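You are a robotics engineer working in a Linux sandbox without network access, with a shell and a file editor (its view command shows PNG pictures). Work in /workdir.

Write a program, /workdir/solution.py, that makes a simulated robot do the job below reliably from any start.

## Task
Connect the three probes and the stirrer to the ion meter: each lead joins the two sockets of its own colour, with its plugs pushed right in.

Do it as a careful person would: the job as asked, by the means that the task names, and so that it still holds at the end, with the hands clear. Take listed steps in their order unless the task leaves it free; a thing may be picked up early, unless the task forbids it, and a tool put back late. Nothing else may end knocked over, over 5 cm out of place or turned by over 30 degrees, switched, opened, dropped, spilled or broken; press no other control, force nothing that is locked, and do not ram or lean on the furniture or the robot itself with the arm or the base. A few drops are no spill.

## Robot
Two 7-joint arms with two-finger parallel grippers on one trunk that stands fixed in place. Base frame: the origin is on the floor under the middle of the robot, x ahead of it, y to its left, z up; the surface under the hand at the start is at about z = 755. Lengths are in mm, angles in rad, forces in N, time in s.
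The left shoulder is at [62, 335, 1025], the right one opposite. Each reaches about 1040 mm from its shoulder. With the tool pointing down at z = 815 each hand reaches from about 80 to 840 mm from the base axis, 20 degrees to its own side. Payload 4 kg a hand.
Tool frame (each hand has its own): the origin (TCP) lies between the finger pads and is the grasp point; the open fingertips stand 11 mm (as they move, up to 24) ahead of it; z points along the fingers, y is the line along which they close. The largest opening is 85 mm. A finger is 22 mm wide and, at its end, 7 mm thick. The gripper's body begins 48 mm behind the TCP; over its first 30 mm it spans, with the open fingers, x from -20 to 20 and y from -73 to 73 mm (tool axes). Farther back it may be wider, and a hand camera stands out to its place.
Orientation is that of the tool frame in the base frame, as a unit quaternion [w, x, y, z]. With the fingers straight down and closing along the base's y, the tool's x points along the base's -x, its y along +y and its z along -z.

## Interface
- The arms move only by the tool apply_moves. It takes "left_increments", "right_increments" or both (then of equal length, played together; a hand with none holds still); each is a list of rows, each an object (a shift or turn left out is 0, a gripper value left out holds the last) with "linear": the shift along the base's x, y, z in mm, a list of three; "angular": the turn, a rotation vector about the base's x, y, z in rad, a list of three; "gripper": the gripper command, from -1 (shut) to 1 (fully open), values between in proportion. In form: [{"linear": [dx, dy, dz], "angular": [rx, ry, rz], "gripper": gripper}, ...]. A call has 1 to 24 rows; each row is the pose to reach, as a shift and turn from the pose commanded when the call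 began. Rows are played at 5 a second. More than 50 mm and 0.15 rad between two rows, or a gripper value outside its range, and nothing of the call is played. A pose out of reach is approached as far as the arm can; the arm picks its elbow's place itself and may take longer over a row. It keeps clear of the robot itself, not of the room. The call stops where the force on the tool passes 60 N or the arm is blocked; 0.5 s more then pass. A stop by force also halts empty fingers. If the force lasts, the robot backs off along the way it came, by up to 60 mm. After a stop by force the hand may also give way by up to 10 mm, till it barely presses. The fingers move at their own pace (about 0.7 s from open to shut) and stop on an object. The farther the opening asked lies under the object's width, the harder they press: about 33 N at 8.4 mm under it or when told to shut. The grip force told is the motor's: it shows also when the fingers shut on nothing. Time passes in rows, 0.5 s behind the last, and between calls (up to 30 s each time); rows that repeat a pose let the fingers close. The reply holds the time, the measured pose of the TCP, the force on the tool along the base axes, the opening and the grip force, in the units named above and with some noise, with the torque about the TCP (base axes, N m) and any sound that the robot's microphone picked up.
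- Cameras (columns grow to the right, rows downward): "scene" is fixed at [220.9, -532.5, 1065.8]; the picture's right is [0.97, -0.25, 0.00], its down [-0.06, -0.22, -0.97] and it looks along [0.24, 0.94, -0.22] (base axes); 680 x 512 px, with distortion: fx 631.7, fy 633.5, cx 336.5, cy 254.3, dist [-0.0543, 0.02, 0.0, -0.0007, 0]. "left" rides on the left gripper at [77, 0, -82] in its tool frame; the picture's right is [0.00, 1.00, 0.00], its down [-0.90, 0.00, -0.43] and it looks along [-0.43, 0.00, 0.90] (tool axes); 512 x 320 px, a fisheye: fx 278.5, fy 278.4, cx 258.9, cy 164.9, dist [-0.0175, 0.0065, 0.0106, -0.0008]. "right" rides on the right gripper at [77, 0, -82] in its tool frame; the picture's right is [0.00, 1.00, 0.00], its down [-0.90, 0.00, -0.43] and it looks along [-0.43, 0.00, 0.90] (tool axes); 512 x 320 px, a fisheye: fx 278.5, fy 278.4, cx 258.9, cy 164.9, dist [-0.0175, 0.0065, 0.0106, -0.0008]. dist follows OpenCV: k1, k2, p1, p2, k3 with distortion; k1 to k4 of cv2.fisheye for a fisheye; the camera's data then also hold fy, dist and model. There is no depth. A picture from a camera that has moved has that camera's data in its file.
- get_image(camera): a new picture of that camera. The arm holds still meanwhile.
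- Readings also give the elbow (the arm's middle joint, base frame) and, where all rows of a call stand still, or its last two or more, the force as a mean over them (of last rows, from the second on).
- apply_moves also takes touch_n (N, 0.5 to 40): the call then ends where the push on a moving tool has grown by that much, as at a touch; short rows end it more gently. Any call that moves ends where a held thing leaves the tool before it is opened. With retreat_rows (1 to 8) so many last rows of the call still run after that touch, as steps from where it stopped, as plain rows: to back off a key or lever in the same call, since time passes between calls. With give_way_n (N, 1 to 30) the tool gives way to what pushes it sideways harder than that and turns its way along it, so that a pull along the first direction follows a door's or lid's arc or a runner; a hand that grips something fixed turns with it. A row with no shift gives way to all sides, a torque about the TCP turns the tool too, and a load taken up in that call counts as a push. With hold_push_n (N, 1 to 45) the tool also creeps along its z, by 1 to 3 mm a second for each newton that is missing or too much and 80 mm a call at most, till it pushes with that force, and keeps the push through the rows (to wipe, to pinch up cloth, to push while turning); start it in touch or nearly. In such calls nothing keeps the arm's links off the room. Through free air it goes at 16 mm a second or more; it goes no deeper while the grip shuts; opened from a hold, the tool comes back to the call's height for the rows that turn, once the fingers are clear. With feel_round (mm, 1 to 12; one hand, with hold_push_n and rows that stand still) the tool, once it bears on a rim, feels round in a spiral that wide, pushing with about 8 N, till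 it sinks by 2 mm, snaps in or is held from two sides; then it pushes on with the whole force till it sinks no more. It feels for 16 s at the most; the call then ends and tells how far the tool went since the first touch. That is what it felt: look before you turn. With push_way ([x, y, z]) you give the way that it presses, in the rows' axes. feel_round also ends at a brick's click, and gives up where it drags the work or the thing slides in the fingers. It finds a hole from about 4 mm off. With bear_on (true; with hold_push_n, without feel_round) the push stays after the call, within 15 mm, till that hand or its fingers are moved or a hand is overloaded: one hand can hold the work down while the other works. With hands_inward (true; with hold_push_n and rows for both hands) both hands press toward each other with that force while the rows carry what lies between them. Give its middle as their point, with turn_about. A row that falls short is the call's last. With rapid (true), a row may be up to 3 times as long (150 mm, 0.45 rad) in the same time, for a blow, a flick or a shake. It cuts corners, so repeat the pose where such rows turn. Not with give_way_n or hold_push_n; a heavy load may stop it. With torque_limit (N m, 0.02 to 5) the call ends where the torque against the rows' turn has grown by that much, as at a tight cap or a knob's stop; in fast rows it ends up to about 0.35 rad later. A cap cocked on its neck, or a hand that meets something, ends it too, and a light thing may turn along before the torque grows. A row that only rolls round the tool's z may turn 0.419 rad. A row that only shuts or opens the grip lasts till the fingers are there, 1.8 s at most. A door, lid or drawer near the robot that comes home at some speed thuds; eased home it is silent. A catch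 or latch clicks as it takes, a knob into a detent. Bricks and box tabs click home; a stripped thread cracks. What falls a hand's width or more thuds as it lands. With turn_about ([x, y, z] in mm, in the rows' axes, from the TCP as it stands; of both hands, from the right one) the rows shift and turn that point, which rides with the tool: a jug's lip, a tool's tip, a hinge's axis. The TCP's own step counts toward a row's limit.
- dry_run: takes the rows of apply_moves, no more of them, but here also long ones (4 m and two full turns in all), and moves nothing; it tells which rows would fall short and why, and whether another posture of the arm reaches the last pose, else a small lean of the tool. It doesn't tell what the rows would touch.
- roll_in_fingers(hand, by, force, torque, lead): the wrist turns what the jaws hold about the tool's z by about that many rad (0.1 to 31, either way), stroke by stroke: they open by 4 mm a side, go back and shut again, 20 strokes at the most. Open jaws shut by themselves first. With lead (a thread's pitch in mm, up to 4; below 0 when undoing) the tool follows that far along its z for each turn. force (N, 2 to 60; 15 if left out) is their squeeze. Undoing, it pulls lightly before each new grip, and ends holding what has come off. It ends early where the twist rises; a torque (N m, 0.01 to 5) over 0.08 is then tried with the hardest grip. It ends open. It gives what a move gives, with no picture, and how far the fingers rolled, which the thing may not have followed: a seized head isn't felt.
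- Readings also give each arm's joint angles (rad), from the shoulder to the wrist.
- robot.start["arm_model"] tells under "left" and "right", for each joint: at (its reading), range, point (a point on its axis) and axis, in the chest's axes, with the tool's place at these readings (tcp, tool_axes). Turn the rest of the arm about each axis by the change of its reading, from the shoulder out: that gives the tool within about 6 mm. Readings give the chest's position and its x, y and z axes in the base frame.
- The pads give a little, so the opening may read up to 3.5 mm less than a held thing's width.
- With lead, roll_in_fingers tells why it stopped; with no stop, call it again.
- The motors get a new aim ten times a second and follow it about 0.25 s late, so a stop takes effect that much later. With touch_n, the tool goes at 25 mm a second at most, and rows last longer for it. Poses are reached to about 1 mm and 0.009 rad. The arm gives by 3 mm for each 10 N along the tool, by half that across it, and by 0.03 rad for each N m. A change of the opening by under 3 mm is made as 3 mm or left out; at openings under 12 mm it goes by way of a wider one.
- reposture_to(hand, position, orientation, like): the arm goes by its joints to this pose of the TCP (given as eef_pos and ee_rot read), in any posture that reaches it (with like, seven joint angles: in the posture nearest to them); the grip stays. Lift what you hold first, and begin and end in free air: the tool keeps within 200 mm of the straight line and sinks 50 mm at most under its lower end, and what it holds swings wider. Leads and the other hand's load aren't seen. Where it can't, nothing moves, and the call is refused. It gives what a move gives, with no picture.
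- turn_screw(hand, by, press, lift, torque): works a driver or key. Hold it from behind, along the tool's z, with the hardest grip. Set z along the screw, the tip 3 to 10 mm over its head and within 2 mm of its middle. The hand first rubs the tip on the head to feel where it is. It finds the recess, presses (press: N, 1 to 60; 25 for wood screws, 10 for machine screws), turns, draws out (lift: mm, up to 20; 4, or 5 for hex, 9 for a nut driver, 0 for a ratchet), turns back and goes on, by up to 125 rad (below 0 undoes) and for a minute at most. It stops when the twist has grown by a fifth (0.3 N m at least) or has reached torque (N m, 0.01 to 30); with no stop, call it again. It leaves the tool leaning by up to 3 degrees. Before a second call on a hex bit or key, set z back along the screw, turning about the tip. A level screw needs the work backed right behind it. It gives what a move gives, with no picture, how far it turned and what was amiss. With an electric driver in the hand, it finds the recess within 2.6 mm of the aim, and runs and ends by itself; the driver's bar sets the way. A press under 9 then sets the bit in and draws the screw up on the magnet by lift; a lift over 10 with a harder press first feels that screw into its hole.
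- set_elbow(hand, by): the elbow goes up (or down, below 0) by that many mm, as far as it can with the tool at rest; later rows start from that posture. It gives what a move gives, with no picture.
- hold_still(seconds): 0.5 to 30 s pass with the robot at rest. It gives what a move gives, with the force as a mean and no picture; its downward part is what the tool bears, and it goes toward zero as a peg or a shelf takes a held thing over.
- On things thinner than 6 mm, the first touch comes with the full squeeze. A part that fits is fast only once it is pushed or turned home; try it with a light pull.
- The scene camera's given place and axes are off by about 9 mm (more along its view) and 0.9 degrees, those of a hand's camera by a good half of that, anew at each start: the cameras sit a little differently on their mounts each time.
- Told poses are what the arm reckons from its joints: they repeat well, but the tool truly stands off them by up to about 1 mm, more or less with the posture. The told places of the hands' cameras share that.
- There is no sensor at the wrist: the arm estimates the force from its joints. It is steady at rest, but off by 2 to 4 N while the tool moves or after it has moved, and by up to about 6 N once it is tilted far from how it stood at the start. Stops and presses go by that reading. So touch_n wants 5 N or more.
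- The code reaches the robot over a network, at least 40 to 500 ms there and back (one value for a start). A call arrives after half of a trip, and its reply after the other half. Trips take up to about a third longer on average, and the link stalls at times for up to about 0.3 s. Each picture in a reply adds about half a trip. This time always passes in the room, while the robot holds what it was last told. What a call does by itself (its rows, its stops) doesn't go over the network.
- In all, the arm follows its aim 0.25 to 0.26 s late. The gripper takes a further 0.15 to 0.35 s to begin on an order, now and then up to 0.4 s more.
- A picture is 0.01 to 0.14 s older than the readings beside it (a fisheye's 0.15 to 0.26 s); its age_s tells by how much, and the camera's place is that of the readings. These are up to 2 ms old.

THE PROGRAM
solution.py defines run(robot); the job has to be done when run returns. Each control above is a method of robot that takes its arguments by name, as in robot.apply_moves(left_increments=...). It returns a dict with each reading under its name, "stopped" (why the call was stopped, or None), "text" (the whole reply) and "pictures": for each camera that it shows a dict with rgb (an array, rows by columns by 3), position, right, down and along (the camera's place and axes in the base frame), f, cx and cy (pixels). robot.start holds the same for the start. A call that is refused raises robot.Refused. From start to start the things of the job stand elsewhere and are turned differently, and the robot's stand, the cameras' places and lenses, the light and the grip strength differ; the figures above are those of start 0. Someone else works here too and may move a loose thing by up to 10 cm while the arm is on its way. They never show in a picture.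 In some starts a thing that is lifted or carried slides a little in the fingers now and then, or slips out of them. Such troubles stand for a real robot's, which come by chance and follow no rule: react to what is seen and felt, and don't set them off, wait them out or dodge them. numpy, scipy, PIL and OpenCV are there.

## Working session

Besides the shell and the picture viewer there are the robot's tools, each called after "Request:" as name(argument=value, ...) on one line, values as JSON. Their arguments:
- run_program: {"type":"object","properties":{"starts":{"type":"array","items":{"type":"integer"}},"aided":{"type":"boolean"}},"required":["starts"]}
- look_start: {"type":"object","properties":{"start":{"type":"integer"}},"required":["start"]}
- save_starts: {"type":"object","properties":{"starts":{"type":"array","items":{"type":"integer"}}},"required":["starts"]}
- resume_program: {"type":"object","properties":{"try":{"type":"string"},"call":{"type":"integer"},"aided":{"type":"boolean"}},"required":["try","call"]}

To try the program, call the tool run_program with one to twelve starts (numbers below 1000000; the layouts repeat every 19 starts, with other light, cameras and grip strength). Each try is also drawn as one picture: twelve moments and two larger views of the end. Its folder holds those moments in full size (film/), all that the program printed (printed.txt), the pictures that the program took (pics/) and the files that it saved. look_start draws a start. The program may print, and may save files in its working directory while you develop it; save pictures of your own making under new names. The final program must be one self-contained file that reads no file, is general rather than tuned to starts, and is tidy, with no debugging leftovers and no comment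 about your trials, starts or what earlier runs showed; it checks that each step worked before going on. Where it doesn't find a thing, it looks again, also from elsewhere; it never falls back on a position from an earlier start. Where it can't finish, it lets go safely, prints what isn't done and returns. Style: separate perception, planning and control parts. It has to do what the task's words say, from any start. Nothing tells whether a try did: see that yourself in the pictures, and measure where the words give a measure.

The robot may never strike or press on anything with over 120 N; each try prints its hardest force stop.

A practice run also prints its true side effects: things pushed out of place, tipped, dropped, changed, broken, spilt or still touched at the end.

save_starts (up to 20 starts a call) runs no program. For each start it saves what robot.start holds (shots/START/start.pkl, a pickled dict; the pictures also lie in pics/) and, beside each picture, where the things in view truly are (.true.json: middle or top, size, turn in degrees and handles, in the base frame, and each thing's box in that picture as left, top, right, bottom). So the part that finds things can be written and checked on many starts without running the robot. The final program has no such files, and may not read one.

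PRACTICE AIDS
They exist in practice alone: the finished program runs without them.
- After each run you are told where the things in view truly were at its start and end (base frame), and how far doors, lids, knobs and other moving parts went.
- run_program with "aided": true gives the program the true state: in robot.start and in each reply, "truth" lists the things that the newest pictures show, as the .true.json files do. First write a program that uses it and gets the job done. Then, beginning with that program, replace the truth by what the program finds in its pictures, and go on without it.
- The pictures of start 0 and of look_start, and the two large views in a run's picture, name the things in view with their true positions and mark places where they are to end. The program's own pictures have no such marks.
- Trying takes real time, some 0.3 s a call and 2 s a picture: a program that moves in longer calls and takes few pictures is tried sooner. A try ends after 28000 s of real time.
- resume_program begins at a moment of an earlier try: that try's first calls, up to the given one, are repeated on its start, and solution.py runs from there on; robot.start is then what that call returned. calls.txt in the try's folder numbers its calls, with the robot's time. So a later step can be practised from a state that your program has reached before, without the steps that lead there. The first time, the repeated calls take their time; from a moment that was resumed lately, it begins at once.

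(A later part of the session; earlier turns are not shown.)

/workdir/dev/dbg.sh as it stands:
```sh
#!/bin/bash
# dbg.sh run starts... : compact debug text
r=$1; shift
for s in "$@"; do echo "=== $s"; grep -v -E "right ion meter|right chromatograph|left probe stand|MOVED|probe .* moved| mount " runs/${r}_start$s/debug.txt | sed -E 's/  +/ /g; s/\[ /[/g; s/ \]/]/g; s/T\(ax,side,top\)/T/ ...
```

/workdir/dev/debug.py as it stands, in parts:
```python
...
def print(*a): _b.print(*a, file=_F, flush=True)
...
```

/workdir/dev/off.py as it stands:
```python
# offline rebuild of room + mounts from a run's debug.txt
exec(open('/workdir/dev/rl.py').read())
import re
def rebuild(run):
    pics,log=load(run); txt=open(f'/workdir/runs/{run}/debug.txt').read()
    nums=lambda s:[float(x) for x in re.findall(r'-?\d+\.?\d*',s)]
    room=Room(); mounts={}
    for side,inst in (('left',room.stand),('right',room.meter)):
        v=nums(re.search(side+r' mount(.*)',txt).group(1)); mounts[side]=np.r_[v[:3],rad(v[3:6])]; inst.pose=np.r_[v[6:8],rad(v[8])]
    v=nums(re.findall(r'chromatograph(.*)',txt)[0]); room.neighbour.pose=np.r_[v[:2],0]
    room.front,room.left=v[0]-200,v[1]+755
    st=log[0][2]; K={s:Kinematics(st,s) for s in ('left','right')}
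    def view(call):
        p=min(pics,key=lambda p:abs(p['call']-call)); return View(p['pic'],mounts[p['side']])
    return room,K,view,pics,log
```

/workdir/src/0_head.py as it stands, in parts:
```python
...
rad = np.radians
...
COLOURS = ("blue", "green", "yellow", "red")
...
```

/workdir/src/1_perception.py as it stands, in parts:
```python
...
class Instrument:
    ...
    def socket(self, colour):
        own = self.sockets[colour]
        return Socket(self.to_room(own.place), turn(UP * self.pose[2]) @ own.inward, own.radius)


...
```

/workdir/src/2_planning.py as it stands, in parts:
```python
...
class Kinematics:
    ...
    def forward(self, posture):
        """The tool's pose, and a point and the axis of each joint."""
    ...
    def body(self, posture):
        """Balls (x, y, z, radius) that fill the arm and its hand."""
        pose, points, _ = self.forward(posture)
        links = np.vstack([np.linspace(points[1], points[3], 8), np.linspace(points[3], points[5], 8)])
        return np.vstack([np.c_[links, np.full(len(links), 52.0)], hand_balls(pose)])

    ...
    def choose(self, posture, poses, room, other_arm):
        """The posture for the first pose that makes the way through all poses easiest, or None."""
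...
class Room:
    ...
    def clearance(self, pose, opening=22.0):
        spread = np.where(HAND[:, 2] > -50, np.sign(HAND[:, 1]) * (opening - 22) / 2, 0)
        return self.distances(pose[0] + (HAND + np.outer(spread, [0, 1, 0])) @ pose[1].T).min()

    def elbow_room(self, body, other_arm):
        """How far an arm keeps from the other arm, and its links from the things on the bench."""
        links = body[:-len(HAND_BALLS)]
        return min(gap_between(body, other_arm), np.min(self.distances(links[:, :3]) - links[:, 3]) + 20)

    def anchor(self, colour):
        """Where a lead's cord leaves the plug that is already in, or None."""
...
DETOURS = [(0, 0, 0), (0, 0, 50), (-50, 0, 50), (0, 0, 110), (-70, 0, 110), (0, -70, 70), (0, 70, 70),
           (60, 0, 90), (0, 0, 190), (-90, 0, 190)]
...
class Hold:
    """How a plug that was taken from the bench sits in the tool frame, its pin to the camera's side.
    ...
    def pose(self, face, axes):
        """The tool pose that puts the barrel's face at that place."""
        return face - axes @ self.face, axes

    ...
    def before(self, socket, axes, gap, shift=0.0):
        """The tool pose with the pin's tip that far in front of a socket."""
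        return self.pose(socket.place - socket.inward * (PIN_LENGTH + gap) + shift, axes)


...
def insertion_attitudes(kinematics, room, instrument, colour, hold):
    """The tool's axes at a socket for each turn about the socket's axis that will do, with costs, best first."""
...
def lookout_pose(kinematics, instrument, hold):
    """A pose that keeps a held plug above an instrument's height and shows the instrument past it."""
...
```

```bash
cd /workdir && W=150 dev/dbg.sh 021 177 255 334 493 565 627 704 781 858 935 | grep -v -E "feel 0 0|SNAP 1 0|brace \[|held|inspect|height|pick [a-z]* [a-z]* \[[-0-9. ]*\] -?[0-9]* T|DONE|sight moved|\] [a-z]* (left|right) \[" | sed -E 's/ T \[.*//'
```

```text
=== 177
[74] pick right green [540.5 36.] -94 tilt/skew [38. 20.] -2.5 cost 5.3
[305] pick right red [488.8 501.3] 92 tilt/skew [50. -10.] 0.0 cost 3.7
[375] pick left yellow [426. 454.1] 68 tilt/skew [0. 0.] 0.0 cost 6.0 HIGH
[381] lay down at [456.2 424.6 783.7] 71
# 416 reposture_to REFUSED it found no way there; nothing moved
[454] pick left green [570.2 510.9] 53 tilt/skew [12. 0.] 0.0 cost 1.4
=== 255
[69] pick right green [448.1 48.6] -87 tilt/skew [38. 20.] -2.5 cost 4.5
[229] pick right red [410.2 -22.1] -90 tilt/skew [25. -10.] 0.0 cost 1.0
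[286] pick left red [398.3 477.4] 98 tilt/skew [25. -32.] 0.0 cost 4.9
[295] lay down at [353.5 419.3 781.7] 96
[317] pick right red [352.9 455.2] 80 tilt/skew [38. 0.] -2.5 cost 6.1
[388] pick left yellow [329.2 462.3] 68 tilt/skew [0. 0.] 0.0 cost 6.0 HIGH
[397] lay down at [306. 462.9 783.7] 100
[415] pick left yellow [306.5 463.7] 98 tilt/skew [0. 0.] 0.0 cost 6.0 HIGH
[421] lay down at [351.2 465.1 783.7] 95
[452] lay down at [394.1 394.9 781.7] 83
# 493 reposture_to REFUSED it found no way there; nothing moved
=== 334
[74] pick right green [541.5 -48.] -90 tilt/skew [25. -10.] -2.5 cost 9.0 HIGH
[82] lay down at [451.5 -44.9 786.1] -89
[198] pick right blue [491.7 -103.4] -85 tilt/skew [25. 0.] 0.0 cost 0.2
[254] fetch right red end [546. -174.] len 470+0 pinch [535.5 -90.] -75 cost 3.7 to [443.5 -37.6 824.7]
[266] drawn to [443.4 -37.5 824.5] F [-0.4 -1.7 0.7] opening 2.7
# 267 stopped in row 5 (right hand): the force on the tool changed by as much as was asked
[278] pick right red [499.6 -115.7] -49 tilt/skew [38. 0.] 0.0 cost 1.4
[341] pick right red [418.8 326.] 114 tilt/skew [12. 0.] 2.5 cost 7.1 HIGH
[347] lay down at [401.7 271.8 785.5] 117
[459] aim True moved [-0.7 -1. 0.]
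[473] feel 0 2.5 0.2@6 0.2@9 0.2@14 tip [0.6 2.7] F [1.6 2.9]
[483] feel 0 -2.5 3.7@5 4.3@7 8.5@9 tip [0.3 -2.9] F [2.1 -5.2]
[506] pick left green [554.4 448.4] 46 tilt/skew [25. 0.] 2.5 cost 0.8
# 519 reposture_to REFUSED it found no way there; nothing moved
[524] aim False moved [-0.7 -1.1 0.]
=== 493
[72] pick right green [499.6 -35.7] -91 tilt/skew [0. 0.] -2.5 cost 6.2 HIGH
[78] lay down at [454.9 -37.1 783.7] -91
[229] aim True moved [-1.7 0.1 0.]
[318] pick right red [477.2 365.] 88 tilt/skew [25. 0.] 2.5 cost 2.2
# 499 reposture_to REFUSED it found no way there; nothing moved
=== 565
[72] pick right green [537.2 -88.] -94 tilt/skew [12. -20.] -2.5 cost 10.2 HIGH
[142] pick right blue [539.8 -167.7] -75 tilt/skew [50. 0.] -2.5 cost 3.3
[201] pick left green [535.4 -87.3] -103 tilt/skew [12. -10.] 0.0 cost 2.4
[213] lay down at [462.3 -63.8 781.1] -101
[349] pick right red [516.1 397.2] 84 tilt/skew [38. 0.] 0.0 cost 1.4
[440] aim True moved [1.2 1.1 0.]
[484] aim True moved [1.2 0.8 0.]
[531] aim True moved [1.3 0.7 0.]
=== 627
[231] pick right red [526.7 -49.] -94 tilt/skew [38. 20.] 0.0 cost 3.5
[243] lay down at [482.6 -15.5 781.] -92
[322] pick right red [541.4 450.5] 81 tilt/skew [38. -32.] 2.5 cost 6.7
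# 407 reposture_to REFUSED it found no way there; nothing moved
[440] pick left green [533.4 512.8] 64 tilt/skew [25. -10.] 2.5 cost 1.9
=== 704
[357] pick left yellow [381.1 313.9] 78 tilt/skew [0. 0.] 0.0 cost 6.0 HIGH
[366] lay down at [366.8 314.4 783.7] 77
[429] pick left green [448.5 408.8] 69 tilt/skew [12. 32.] 0.0 cost 4.7
[484] pick left blue [346.9 415.7] 65 tilt/skew [25. 10.] 0.0 cost 1.0
# 497 reposture_to REFUSED it found no way there; nothing moved
=== 781
[384] aim True moved [0.8 1.2 0.]
# 396 left hand out of reach, approached as far as the arm can: row 3 (row 3: joint 4, 7 at its end (1 is at the shoulder); short by 11.0 mm and 0.0 r
[431] aim True moved [-0.6 1.4 0.]
[462] pick left blue [323.3 367.4] 71 tilt/skew [25. 32.] -2.5 cost 3.6
[479] aim True moved [-1.5 2.3 0.]
[489] JAM 1 0 3.8@18 3.7@21 4.4@25 4.6@25 tip [-0.6 0.1] F [-0.6 -0.1]
[495] SNAP 6 0 4.6@10 7.0@3 7.6@8 9.1@13 13.7@14 13.8@22 tip [-0.9 1.4] F [0.7 -2.1]
=== 858
[238] pick right green [465.3 -90.2] -96 tilt/skew [38. 0.] 0.0 cost 1.4
[298] pick right red [439.4 477.] 86 tilt/skew [38. 0.] 0.0 cost 1.4
the right arm finds no way to [478. 310. 983.]
the right arm finds no way to [478. 310. 983.]
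the right arm finds no way to [478. 310. 983.]
[307] lay down at [392.9 401.7 781.] 87
the red plug is to be taken anew
[455] pick left green [503.7 409.8] 98 tilt/skew [25. -10.] 0.0 cost 1.0
# 518 reposture_to REFUSED it found no way there; nothing moved
=== 935
[224] pick right green [432.7 -77.3] -99 tilt/skew [38. 32.] 0.0 cost 4.7
[236] lay down at [376.5 -41.8 781.] -101
[310] pick right red [419.1 475.] 90 tilt/skew [38. -10.] 0.0 cost 2.4
the right arm finds no way to [413. 324. 983.]
the right arm finds no way to [413. 324. 983.]
the right arm finds no way to [413. 324. 983.]
[319] lay down at [422.2 357.4 781.] 93
the red plug is to be taken anew
[412] pick left yellow [325.5 455.7] 69 tilt/skew [25. 20.] 0.0 cost 2.1
[429] aim True moved [-1.5 -1.3 0.]
[441] feel 0 2.5 0.3@7 0.3@10 0.3@12 tip [0.1 2.] F [0.3 -0.5]
[450] feel 0 -2.5 1.6@5 4.4@6 7.4@9 tip [0.3 -2.] F [0.6 0.2]
[472] pick left green [367.5 410.3] 80 tilt/skew [12. 0.] 2.5 cost 9.6 HIGH
[480] lay down at [353.8 415.2 785.5] 80
# 518 reposture_to REFUSED it found no way there; nothing moved
[523] aim True moved [-0.8 -1.4 0.]
[550] pick left blue [429.1 409.9] 134 tilt/skew [12. 20.] 0.0 cost 3.5
[568] aim True moved [-0.9 -1.6 0.]
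```

```bash
cd /workdir && cat > dev/t28.py <<'EOF'
exec(open('/workdir/dev/off.py').read())
for run,call,tilt in (('021_start858',307,38),('021_start935',319,38)):
    room,K,view,pics,log=rebuild(run); room.meter.plugged=set(COLOURS)
    rd=[r for n,k,r in log[:call+1] if 'time' in r][-1]; q=np.array(rd['right_joint angles']); other=K['left'].body(np.array(rd['left_joint angles'])); k=K['right']
    hold=Hold(rad(tilt)); pose=lookout_pose(k,room.stand,hold); att=insertion_attitudes(k,room,room.stand,'red',hold)
    goal=k.choose(q,[pose,hold.before(room.stand.socket('red'),att[0][1],0)],room,other); anchor=room.anchor('red')
    print(run,rd['right_eef_pos'],q,'->',pose[0],goal,'anchor dist',np.linalg.norm(rd['right_eef_pos']-anchor).round(),np.linalg.norm(pose[0]-anchor).round())
    for d in DETOURS[:6]:
      for s in (True,False):
        way=k.way(q,goal,s,d,55)
        if not way: print(d,s,'none'); continue
        f=[k.forward(p) for p in way]
        print(d,s,'clear %.0f'%min(room.clearance(x[0]) for x in f),'minz %.0f minx %.0f'%(min(x[0][0][2] for x in f),min(x[0][0][0] for x in f)),'elbow z %.0f y %.0f'%(min(x[1][3,2] for x in f),max(abs(x[1][3,1]) for x in f)),'apart %.0f'%min(room.elbow_room(k.body(p),other) for p in way),'tether %.0f'%max(np.linalg.norm(x[0][0]-anchor) for x in f))
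EOF
python3 dev/t28.py
```

```text
021_start858 [437.8, 461.8, 836.2] [ 1.   1.2 -0.1  0.6 -0.3  0.7  0.7] -> [479.2 310.6 982.6] [ 1.3  1.   0.1  0.6  0.7  1.3 -1.4] anchor dist 424.0 329.0
(0, 0, 0) True clear 96 minz 836 minx 437 elbow z 1159 y 15 apart 22 tether 425
(0, 0, 0) False clear 96 minz 836 minx 427 elbow z 1159 y 16 apart 27 tether 425
(0, 0, 50) True clear 96 minz 836 minx 437 elbow z 1159 y 19 apart -5 tether 425
(0, 0, 50) False clear 96 minz 836 minx 428 elbow z 1159 y 14 apart 4 tether 425
(-50, 0, 50) True clear 96 minz 836 minx 405 elbow z 1159 y 14 apart -21 tether 425
(-50, 0, 50) False clear 96 minz 836 minx 382 elbow z 1159 y 14 apart -20 tether 425
(0, 0, 110) True none
(0, 0, 110) False clear 96 minz 836 minx 427 elbow z 1159 y 19 apart -26 tether 425
(-70, 0, 110) True clear 96 minz 836 minx 386 elbow z 1159 y 14 apart -39 tether 436
(-70, 0, 110) False clear 96 minz 836 minx 363 elbow z 1159 y 14 apart -40 tether 436
(0, -70, 70) True clear 96 minz 836 minx 437 elbow z 1159 y 51 apart 36 tether 425
(0, -70, 70) False clear 96 minz 836 minx 427 elbow z 1159 y 46 apart 32 tether 425
021_start935 [416.5, 459.8, 835.7] [ 1.1  1.2 -0.   0.7 -0.3  0.6  0.5] -> [413.  324.4 982.6] [ 1.4  0.9  0.1  1.   0.7  1.  -1.4] anchor dist 411.0 337.0
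(0, 0, 0) True clear 49 minz 836 minx 413 elbow z 1187 y 17 apart -0 tether 411
(0, 0, 0) False clear 49 minz 836 minx 390 elbow z 1187 y 17 apart 6 tether 411
(0, 0, 50) True clear 49 minz 836 minx 413 elbow z 1187 y 17 apart -17 tether 411
(0, 0, 50) False clear 49 minz 836 minx 390 elbow z 1187 y 17 apart -19 tether 411
(-50, 0, 50) True clear 49 minz 836 minx 365 elbow z 1187 y 19 apart -29 tether 411
(-50, 0, 50) False clear 49 minz 836 minx 341 elbow z 1187 y 18 apart -15 tether 411
(0, 0, 110) True clear 49 minz 836 minx 413 elbow z 1187 y 21 apart -37 tether 414
(0, 0, 110) False clear 49 minz 836 minx 390 elbow z 1187 y 22 apart -27 tether 413
(-70, 0, 110) True clear 49 minz 836 minx 345 elbow z 1187 y 25 apart -52 tether 427
(-70, 0, 110) False clear 49 minz 836 minx 321 elbow z 1187 y 25 apart -32 tether 423
(0, -70, 70) True clear 49 minz 836 minx 413 elbow z 1187 y 66 apart 21 tether 411
(0, -70, 70) False clear 49 minz 836 minx 390 elbow z 1187 y 62 apart 19 tether 411
```

```bash
cd /workdir && wc -l src/*.py && cat src/0_head.py && cat build.sh && cat dev/debug.py
```

```text
   59 src/0_head.py
  435 src/1_perception.py
  489 src/2_planning.py
  298 src/3_control.py
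  475 src/4_task.py
 1756 total
"""Connects three probes and a stirrer to an ion meter with four coloured leads.

Lengths are in mm, forces in N and angles in rad, all in the robot's base frame.
"""
from collections import Counter, namedtuple
from contextlib import contextmanager
from itertools import islice, product, takewhile

import cv2
import numpy as np
from scipy.optimize import least_squares
from scipy.sparse.csgraph import connected_components, dijkstra
from scipy.spatial.distance import cdist
from scipy.spatial.transform import Rotation

rad = np.radians
UP = np.array([0.0, 0.0, 1.0])
BENCH_Z = 755.0
COLOURS = ("blue", "green", "yellow", "red")

# A plug, from its tip: steel pin, coloured barrel, black sleeve, cord.
PIN_LENGTH = 9.0
BARREL_LENGTH = 26.5
BARREL_RADIUS = 7.0
SLEEVE_LENGTH = 10.0
GRIP_HEIGHT = 6.0
PLUG_REST_Z = BENCH_Z + GRIP_HEIGHT
CORD_LENGTH = 450.0
CORD_THICKNESS = 4.4

# The hand camera's place in the tool frame.
CAMERA_AT = np.array([77.0, 0.0, -82.0])


def unit(v):
    v = np.asarray(v, float)
    return v / (np.linalg.norm(v) + 1e-12)


def heading(angle):
    return np.array([np.cos(angle), np.sin(angle), 0.0])


def bearing(v):
    return float(np.arctan2(v[1], v[0]))


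def turn(vector):
    return cv2.Rodrigues(np.asarray(vector, float))[0]


def turn_between(start, end):
    return Rotation.from_matrix(end @ start.T).as_rotvec()


def ramp(value, low, high):
    return np.clip((value - low) / (high - low), 0.0, 1.0)


#!/bin/bash
# build.sh [extra dev files]: development build with the logging wrapper
cd /workdir; cat src/[0-4]_*.py "$@" dev/debug.py > solution.py

# ---- development wrapper (not part of the final program)
import pickle as _pickle, traceback as _tb
np.set_printoptions(precision=1, suppress=True, linewidth=170)
class _Proxy:
    def __init__(s, r):
        s._r = r; s.start = r.start; s.Refused = r.Refused; s.log = [('start', {}, s._strip(r.start))]; s.n = 0
    def _strip(s, rep):
        rep = dict(rep); rep['pictures'] = {k: {a: b for a, b in v.items() if a != 'rgb'} for k, v in (rep.get('pictures') or {}).items()}
        return rep
    def __getattr__(s, name):
        f = getattr(s._r, name)
        def call(**kw):
            s.n += 1
            try: rep = f(**kw)
            except s._r.Refused as e:
                print('#', s.n, name, 'REFUSED', e); s.log.append((name, kw, {'refused': str(e)})); raise
            s.log.append((name, kw, s._strip(rep)))
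            ex = [l for l in rep['text'].split('\n') if not l.startswith(('left_', 'right_', 'chest', 'time', 'left joints', 'right joints', 'taken', 'stops so far'))]
            if name not in ('get_image', 'dry_run') and (ex or rep['stopped']) and (_VERBOSE or not (('touch_n' in kw and kw['touch_n'] < 6) or 'hold_push_n' in kw or ex == ['heard: snap'])): print('#', s.n, ' | '.join(ex)[:200])
            return rep
        return call
_run = run
import builtins as _b
_F = open('debug.txt', 'w')
def print(*a): _b.print(*a, file=_F, flush=True)
_VERBOSE = False
_P = None
def D(*a): print('[%d]' % _P.n, *a)
def _truth():
    for name, kw, rep in _P.log[::-1]:
        if 'truth' in rep: return rep['truth']
    return []
def T(colour, place, socket=None):
    c = [t for t in _truth() if t['name'] == colour + ' lead plug']
    if not c: return ''
    t = min(c, key=lambda t: np.linalg.norm(t['centre'] - place))
    if socket is not None: return f"T depth {(t['centre'] - place) @ socket.inward + 23:.1f} {t['centre'] - place} tilt {t.get('tilt')}"
    return f"T {t['centre']} {t['yaw']} {t.get('tilt')}"
def TH(colour, arm, hold):
    c = [t for t in _truth() if t['name'] == colour + ' lead plug']
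    if not c: return ''
    p = arm.place + arm.axes @ (hold.face - 14 * hold.axis); t = min(c, key=lambda t: np.linalg.norm(t['centre'] - p))
    e = arm.axes.T @ (t['centre'] - p)
    return f"T(ax,side,top) {np.array([e @ hold.axis, e[1], e @ hold.top])} tilt {t.get('tilt')}"
def run(robot):
    global _P
    _P = _Proxy(robot)
    try: _run(_P)
    except Exception: print(_tb.format_exc())
    finally: _pickle.dump(_P.log, open('log.pkl', 'wb'))
```

```bash
cd /workdir && cat src/1_perception.py | head -420
```

```text
# ======================================================================
# Perception
# ======================================================================

HUES = {"red": (5, 22), "yellow": (46, 20), "green": (130, 34), "teal": (185, 22), "blue": (218, 22)}


class View:
    """One fisheye picture, with the correction of its camera's mount."""

    def __init__(self, picture, mount):
        u, _, vt = np.linalg.svd([picture["right"], picture["down"], picture["along"]])
        self.told_axes = u @ vt
        self.told_place = np.array(picture["position"], float)
        self.focal = np.array([picture["f"], picture["fy"]])
        self.centre = np.array([picture["cx"], picture["cy"]])
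        self.dist = np.array(picture["dist"], float)
        self.rgb = np.asarray(picture["rgb"], np.float32) / 255.0
        self.hsv = cv2.cvtColor(cv2.GaussianBlur(self.rgb, (0, 0), 0.7), cv2.COLOR_RGB2HSV)
        self.layers = {}
        self.set_mount(mount)

    def set_mount(self, mount):
        self.place = self.told_place + self.told_axes.T @ mount[:3]
        self.axes = turn(mount[3:]).T @ self.told_axes

    def project(self, points):
        q = (np.asarray(points, float) - self.place) @ self.axes.T
        r = np.hypot(q[..., 0], q[..., 1]) + 1e-9
        angle = np.minimum(np.arctan2(r, q[..., 2]), 1.5)
        bent = angle * np.polyval(np.r_[self.dist[::-1], 1.0], angle**2)
        return q[..., :2] * (bent / r)[..., None] * self.focal + self.centre

    def layer(self, name):
        """How well each pixel shows that colour, from 0 to 1."""
        if name not in self.layers:
            hue, saturation, value = cv2.split(self.hsv)
            if name == "value":
                layer = value
            elif name == "white":
                layer = ramp(value, 0.22, 0.38) * ramp(-saturation, -0.45, -0.3)
            else:
                layer = ramp(self.chroma(name), 0.07, 0.15) * ramp(saturation, 0.2, 0.35)
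            self.layers[name] = layer.astype(np.float32)
        return self.layers[name]

    def chroma(self, colour):
        """How much of that hue each pixel holds; gloss and blur leave this in proportion."""
        hue, saturation, value = cv2.split(self.hsv)
        middle, spread = HUES[colour]
        off = np.abs((hue - middle + 180) % 360 - 180)
        return ramp(spread - off, -4, 4) * ramp(saturation, 0.1, 0.18) * saturation * value

    def cover(self, instruments):
        """A picture that is 0 where the instruments stand, and 1 elsewhere."""
        clear = np.ones(self.rgb.shape[:2], np.float32)
        shares = np.linspace(0, 1, 12)[:, None, None, None]
        for corners in (corners for instrument in instruments for corners in instrument.corners(margin=3.0)):
            points = (corners[:, None] * shares + corners[None] * (1 - shares)).reshape(-1, 3)
            points = points[(points - self.place) @ self.axes[2] > 0.35 * np.linalg.norm(points - self.place, axis=1)]
            if len(points) > 2:
                cv2.fillConvexPoly(clear, cv2.convexHull(self.project(points).astype(np.int32)), 0.0)
        return clear

    def sample(self, image, points, outside=0.0):
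        """What an image holds at a two-dimensional array of points in the room."""
        pixels = self.project(points).astype(np.float32)
        return cv2.remap(image, pixels[..., 0], pixels[..., 1], cv2.INTER_LINEAR, borderValue=outside)


class Socket:
    def __init__(self, place, inward, radius):
        self.place = np.array(place, float)
        self.inward = np.array(inward, float)
        self.radius = radius
        self.upright = self.inward[2] < -0.5


class Instrument:
    """A rigid thing with sockets. Its own x runs from its front inward, z up from the bench."""

    def __init__(self, name, sockets, marks, boxes, keys=(), bare_spots=()):
        self.name, self.sockets, self.marks, self.boxes = name, sockets, marks, boxes
        self.keys, self.bare_spots = keys, bare_spots
        self.pose = None
        self.plugged = set()

    def to_room(self, points, pose=None):
        x, y, yaw = self.pose if pose is None else pose
        return np.asarray(points, float) @ turn(UP * yaw).T + [x, y, BENCH_Z]

    def to_own(self, points):
        x, y, yaw = self.pose
        return (np.asarray(points, float) - [x, y, BENCH_Z]) @ turn(UP * yaw)

    def all_boxes(self, stub):
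        """Its own boxes, and one of that length for each plug in it."""
        boxes = list(self.boxes)
        for colour in self.plugged:
            socket = self.sockets[colour]
            ends = socket.place, socket.place - socket.inward * stub
            across = BARREL_RADIUS * (1 - np.abs(socket.inward))
            boxes.append((np.min(ends, axis=0) - across, np.max(ends, axis=0) + across))
        return boxes

    def corners(self, margin):
        return [self.to_room([(x, y, z) for x in (low[0] - margin, high[0] + margin)
                              for y in (low[1] - margin, high[1] + margin) for z in (low[2], high[2])])
                for low, high in self.all_boxes(stub=BARREL_LENGTH)]

    def socket(self, colour):
        own = self.sockets[colour]
        return Socket(self.to_room(own.place), turn(UP * self.pose[2]) @ own.inward, own.radius)


def ion_meter():
    sockets = {c: Socket((0, 69 - 46 * i, 34), (1, 0, 0), 13.0) for i, c in enumerate(COLOURS)}
    marks = [(c, s.place + (0, side, 0)) for c, s in sockets.items() for side in (-8, 8)]
    body = [("white", (0, y, 34)) for y in (-92, -46, 0, 46, 92)]
    body += [("white", (8, y, 79)) for y in (-90, -30, 30, 90)]
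    keys = [np.array([27.5, y, 79.0]) for y in (69, 23, -23, -69)]
    bare_spots = [(160, y, 79) for y in (69, 46, 23, 0, -23, -46, -69)]
    return Instrument("ion meter", sockets, (marks, body), [((0, -105, 0), (172, 105, 79))], keys, bare_spots)


def probe_stand():
    sockets = {c: Socket((55, 40 - 40 * i, 165), (0, 0, -1), 8.8) for i, c in enumerate(COLOURS[:3])}
    marks = [(c, s.place - (0, 0, down)) for c, s in sockets.items() for down in (8, 24)]
    sockets["red"] = Socket((0, -40, 34), (1, 0, 0), 13.0)
    marks += [("red", (0, y, 34)) for y in (-48, -32)]
    body = [("teal", (0, y, 34)) for y in (-64, -16, 66)]
    body += [("teal", (14, y, 65)) for y in (-64, -20, 20, 64)]
    boxes = [((0, -75, 0), (162, 75, 65)), ((43, -56, 65), (67, 56, 165)), ((67, -12, 65), (152, 12, 130)),
             ((134, -6, 130), (146, 6, 162))]
    bare_spots = [(105, 0, 130), (125, 50, 65), (125, -50, 65)]
    return Instrument("probe stand", sockets, (marks, body), boxes, bare_spots=bare_spots)


def chromatograph():
    """The tall neighbour of the meter, known by the red switch near its front left corner."""
    switch = [("red", (-3, -25, z)) for z in (48, 54, 60)]
    front = [("white", (0, y, z)) for y, z in ((-7, 54), (-45, 54), (-25, 85), (-25, 24), (-70, 40), (-120, 40))]
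    boxes = [((-4, -420, 0), (480, 0, 700)), ((-44, -200, 215), (0, -30, 265))]
    return Instrument("chromatograph", {}, (switch, front), boxes)


def level_grid(low, high, z, step):
    """Points on a level plane: rows run along x, columns along y."""
    x, y = np.meshgrid(np.arange(low[0], high[0], step), np.arange(low[1], high[1], step), indexing="ij")
    return np.dstack([x, y, np.full(x.shape, float(z))])


def search_instrument(instrument, views, low, high, yaws, step=3.0):
    """The pose within the limits at which the marks match best, and how well (0 to 1)."""
    pad = int(150 / step)
    low, high = np.asarray(low, float), np.asarray(high, float)
    maps = {}
    for name, z in {(name, place[2]) for group in instrument.marks for name, place in group}:
        grid = level_grid(low - pad * step, high + pad * step, BENCH_Z + z, step)
        seen = np.max([view.sample(view.layer(name), grid) for view in views], axis=0)
        maps[name, z] = cv2.GaussianBlur(seen, (0, 0), 2.5 / step)
    rows, columns = np.array(grid.shape[:2]) - 2 * pad
    best_match, best_pose = -1.0, None
    for yaw in yaws:
        match = 1.0
        for group in instrument.marks:
            total = np.zeros((rows, columns), np.float32)
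            for name, place in group:
                i, j = pad + np.rint((turn(UP * yaw) @ place)[:2] / step).astype(int)
                total += maps[name, place[2]][i:i + rows, j:j + columns]
            match = match * total / len(group)
        cell = np.unravel_index(np.argmax(match), match.shape)
        if match[cell] > best_match:
            best_match, best_pose = float(match[cell]), np.r_[low + np.array(cell) * step, yaw]
    return best_pose, best_match


def follow_instrument(instrument, view):
    """Whether the view shows the instrument. If it stands elsewhere now, its pose is renewed."""
    place, yaw = instrument.pose[:2], instrument.pose[2]
    _, staying = search_instrument(instrument, [view], place - 6, place + 7, [yaw])
    if staying < 0.6:
        pose, match = search_instrument(instrument, [view], place - 135, place + 136, yaw + rad(np.arange(-45, 46, 3)))
        if match > max(0.65, 1.6 * staying):
            instrument.pose = pose
            return True
    return staying > 0.45


def socket_plane(socket, reach, step):
    """A square of points round a socket in the plane of its rim."""
    across = unit(np.cross(socket.inward, [0.0, 1.0, 0.0]))
    offsets = np.arange(-reach, reach + step / 2, step)
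    return socket.place + offsets[:, None, None] * across + offsets[None, :, None] * np.cross(socket.inward, across)


def ring_kernel(inner, outer, step):
    offsets = np.arange(-12, 12 + step / 2, step)
    radius = np.hypot(*np.meshgrid(offsets, offsets))
    kernel = ((radius >= inner) & (radius <= outer)).astype(np.float32)
    return kernel / kernel.sum()


def find_hole(view, socket, colour, reach):
    """The pixel of an empty socket's hole within reach of where it is expected, or None."""
    sight = socket.place - view.place
    if unit(sight) @ socket.inward < 0.2 or unit(sight) @ socket.inward / np.linalg.norm(sight) < 1 / 650:
        return None
    step = 0.4
    plane = socket_plane(socket, reach + 12, step)
    value, coloured = view.sample(view.layer("value"), plane), view.sample(view.layer(colour), plane)
    ring = ring_kernel(5.2, socket.radius - 2.0, step)
    around = cv2.filter2D(value, -1, ring)
    darkness = 1 - cv2.filter2D(value, -1, ring_kernel(0, 1.8, step)) / (around + 0.02)
    ringed = cv2.filter2D(coloured, -1, ring)
    match = (darkness * ramp(ringed, 0.7, 0.95))[30:-30, 30:-30]
    if match.max() < 0.22:
        return None
    cell = np.array(np.unravel_index(np.argmax(match), match.shape)) + 30
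    level = 0.88 * around[tuple(cell)]
    cells = np.moveaxis(np.indices(value.shape), 0, -1)
    for _ in range(3):
        weights = np.maximum(level - value, 0) * ramp(-np.linalg.norm(cells - cell, axis=2) * step, -5.2, -4.2)
        cell = np.tensordot(weights, cells, 2) / weights.sum()
    return view.project(plane[0, 0] + cell[0] * (plane[1, 0] - plane[0, 0]) + cell[1] * (plane[0, 1] - plane[0, 0]))


def shows_probe(view, socket, colour):
    """Whether a view from the side has a probe's coloured cap where it is expected."""
    return view.sample(view.layer(colour), socket.place + np.outer([6, 12, 18], socket.inward)[None]).mean() > 0.6


def find_key(view, instrument, place):
    """The pixel of the middle of one of the meter's keys, or None unless it shows whole."""
    middle = place
    for _ in range(4):
        patch = level_grid(middle[:2] - (14, 22), middle[:2] + (14.5, 22.5), place[2], 1.0)
        teal = cv2.morphologyEx(view.sample(view.layer("teal"), instrument.to_room(patch)), cv2.MORPH_CLOSE, disc(4))
        if teal.sum() < 300:
            return None
        middle = np.tensordot(teal, patch, 2) / teal.sum()
    return view.project(instrument.to_room(middle)) if 620 < teal.sum() < 880 else None


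class Sighting:
    """A named place on an instrument, the pixel at which a view shows it, and how sure that is in mm."""

    def __init__(self, view, name, place, pixel, spread):
        self.view, self.name, self.place, self.pixel, self.spread = view, name, place, pixel, spread

    def miss(self, instrument, pose, lift):
        """How far the line of sight passes the place on an instrument in that pose, in spreads."""
        place = instrument.to_room(self.place, pose) + UP * lift
        angles = (self.view.project(place) - self.pixel) / self.view.focal
        return angles * np.linalg.norm(place - self.view.place) / self.spread


def sightings(views, instrument, reach):
    """The empty sockets and the keys that the views show."""
    found = []
    for view in views:
        for colour, socket in instrument.sockets.items():
            if colour not in instrument.plugged:
                pixel = find_hole(view, instrument.socket(colour), colour, reach)
                found.append(Sighting(view, colour, socket.place, pixel, 0.3))
        for number, place in enumerate(instrument.keys if reach < 20 else ()):
            found.append(Sighting(view, number, place, find_key(view, instrument, place), 1.2))
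    return [sighting for sighting in found if sighting.pixel is not None]


def misses(seen, instrument, pose, lift):
    return np.concatenate([sighting.miss(instrument, pose, lift) for sighting in seen])


def calibrate(views, instrument):
    """Fits the camera's mount and the instrument's pose to the views. Gives the mount, or None."""
    unknowns = np.r_[np.zeros(7), instrument.pose]

    def errors(x):
        for view in views:
            view.set_mount(x[:6])
        return np.r_[misses(seen, instrument, x[7:], x[6]), x[:3] / 5, x[3:6] / 0.007, x[6] / 0.7]

    for reach in (35, 12):
        seen = sightings(views, instrument, reach)
        if len({id(sighting.view) for sighting in seen}) < 4:
            return None
        unknowns = least_squares(errors, unknowns, loss="soft_l1", x_scale="jac").x
        worst = np.percentile(np.abs(errors(unknowns)), 80)
        instrument.pose = unknowns[7:]
    return unknowns[:6] if worst < 3 else None


def refine_instrument(views, instrument, reach, trust):
    """Corrects the pose by the holes and keys in the views. Gives the names of those that were seen.

    Trust is how far off the pose is expected to be.
    """
    seen = sightings(views, instrument, reach)
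    if not seen:
        return set()
    spread = np.array([trust, trust, trust / 120])

    def errors(x):
        return np.r_[misses(seen, instrument, x[:3], x[3]), (x[:3] - instrument.pose) / spread, x[3] / 0.6]

    fit = least_squares(errors, np.r_[instrument.pose, 0.0], x_scale="jac")
    if np.abs(fit.fun[:-4]).max() > 7:
        return set()
    instrument.pose = fit.x[:3]
    return {sighting.name for sighting in seen}


class Plug:
    """A plug on the bench: the middle of its barrel and the bearing of its pin."""

    def __init__(self, colour, place, yaw):
        self.colour, self.place, self.yaw = colour, place, yaw

    @property
    def face(self):
        return self.place + heading(self.yaw) * BARREL_LENGTH / 2


class BenchMap:
    """The leads as one view shows them, laid out on the bench in cells of a millimetre."""

    def __init__(self, view, instruments):
        reach = 1.3 * (view.place[2] - PLUG_REST_Z)
        self.view, self.low = view, np.floor(view.place[:2] - reach)
        grid = level_grid(self.low, self.low + 2 * reach, PLUG_REST_Z, 1.0)
        steep = np.linalg.norm(grid[..., :2] - view.place[:2], axis=2) < reach
        clear = view.cover(instruments)
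        chroma = view.sample(np.dstack([view.chroma(c) * clear for c in COLOURS]), grid) * steep[..., None]
        glossy = view.sample(view.layer("value"), grid) > 0.8
        self.solid = {}
        for colour, layer in zip(COLOURS, cv2.split(chroma)):
            peak = cv2.dilate(layer, disc(9))
            washed_out = glossy & (cv2.morphologyEx(layer, cv2.MORPH_CLOSE, disc(6)) > 0.18 * peak) & (peak > 0.25)
            self.solid[colour] = ((layer > 0.42 * peak) & (peak > 0.13) | washed_out).astype(np.uint8)

    def plugs(self, colour):
        solid = cv2.morphologyEx(self.solid[colour], cv2.MORPH_CLOSE, disc(2))
        count, labels = cv2.connectedComponents(cv2.morphologyEx(solid, cv2.MORPH_OPEN, disc(4)))
        found = [self.plug_from(colour, np.argwhere(labels == k)) for k in range(1, count)]
        return [plug for plug in found if plug is not None]

    def plug_from(self, colour, cells):
        """The plug whose barrel covers these cells, or None if they have another shape."""
        place = np.r_[self.low + cells.mean(axis=0), PLUG_REST_Z]
        stretch = BARREL_RADIUS * (place - self.view.place)[:2] / (self.view.place[2] - PLUG_REST_Z)
        variances, directions = np.linalg.eigh(np.cov(cells.T) - np.outer(stretch, stretch) / 3.5)
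        width, length = np.sqrt(12 * np.maximum(variances, 0))
        if not (9 < width < 19 and 20 < length < 34):
            return None
        axis = np.r_[directions[:, 1], 0.0]
        along, across = np.meshgrid(np.arange(-44.0, 45), np.arange(-9.0, 10), indexing="ij")
        strip = place + along[..., None] * axis + across[..., None] * np.cross(UP, axis)
        cord = self.view.sample(self.view.layer(colour), strip).max(axis=1)
        light = self.view.sample(self.view.layer("value"), strip)[:, 7:12].mean(axis=1)
        ahead, behind = light[61:66].mean(), light[23:28].mean()
        lean = (ahead - behind) / (ahead + behind + 0.05) + 0.5 * (cord[:14].mean() - cord[-14:].mean())
        if abs(lean) < 0.2:
            return None
        return Plug(colour, place, bearing(axis * np.sign(lean)))

    def lead(self, colour):
        """Points on top of a lead, one for each square millimetre that it covers."""
        cells = np.argwhere(self.solid[colour])
        barrels = cv2.morphologyEx(self.solid[colour], cv2.MORPH_OPEN, disc(4))[tuple(cells.T)]
        points = [np.c_[cells + self.low, BENCH_Z + np.where(barrels, 2 * GRIP_HEIGHT, CORD_THICKNESS)]]
        pin_and_sleeve = np.array([(end * x, y, 3) for end in (1, -1) for x in range(14, 23) for y in range(-2, 3)])
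        return np.vstack(points + [plug.place + pin_and_sleeve @ turn(UP * plug.yaw).T for plug in self.plugs(colour)])

    def leads_but(self, colour):
        return np.vstack([self.lead(other) for other in COLOURS if other != colour])


class Cord:
    """The longest stretch of a lead among some points, measured from its anchor or else from its left end."""

    def __init__(self, colour, points, anchor=None):
        self.colour, self.anchor = colour, anchor
        points, counts = np.unique(np.rint(points[:, :2] / 3) * 3, axis=0, return_counts=True)
        links = cdist(points, points)
        links[links > 30] = 0
        _, parts = connected_components(links)
        gaps = points[:, 1].max() - points[:, 1] if anchor is None else np.linalg.norm(points - anchor[:2], axis=1)
        gaps[parts != np.argmax(np.bincount(parts))] = np.inf
        along = dijkstra(links, indices=np.argmin(gaps)) + gaps.min()
        shown = np.isfinite(along)
        self.points, self.along = np.c_[points[shown], np.full(shown.sum(), PLUG_REST_Z)], along[shown]
        self.seen_twice = counts[shown] > 11
        self.end = self.points[np.argmax(self.along)]
        self.hidden = 0.0 if anchor is None else float(np.clip(CORD_LENGTH - self.along.max(), 0, 150))

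    def nearest(self, place):
        return np.argmin(np.linalg.norm(self.points - place, axis=1))

    def piece(self, index):
        """The middle and the bearing of the cord round one of its points, and how well the views agree there."""
        near = np.linalg.norm(self.points - self.points[index], axis=1) < 11
        middle = self.points[near].mean(axis=0)
        return middle, bearing(np.linalg.svd(self.points[near] - middle)[2][0]), self.seen_twice[near].mean()


def disc(radius):
    return cv2.getStructuringElement(cv2.MORPH_ELLIPSE, (2 * radius + 1, 2 * radius + 1))


def measure_barrel(view, colour, face, axis):
    """How far a barrel's face lies beyond the given place along its axis; or None if it is not there.

    Only the plug's own middle line counts, so the colour of what is behind it does not matter.
    """
    step = 0.25
    along, side = np.arange(-56, 26, step), np.arange(-1.5, 1.6, step)
    across = unit(np.cross(face - view.place, axis))
    strip = face + np.cross(across, axis) * 5.0 + along[:, None, None] * axis + side[:, None] * across
    chroma, value = (view.sample(layer, strip).mean(axis=1) for layer in (view.chroma(colour), view.layer("value")))
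```

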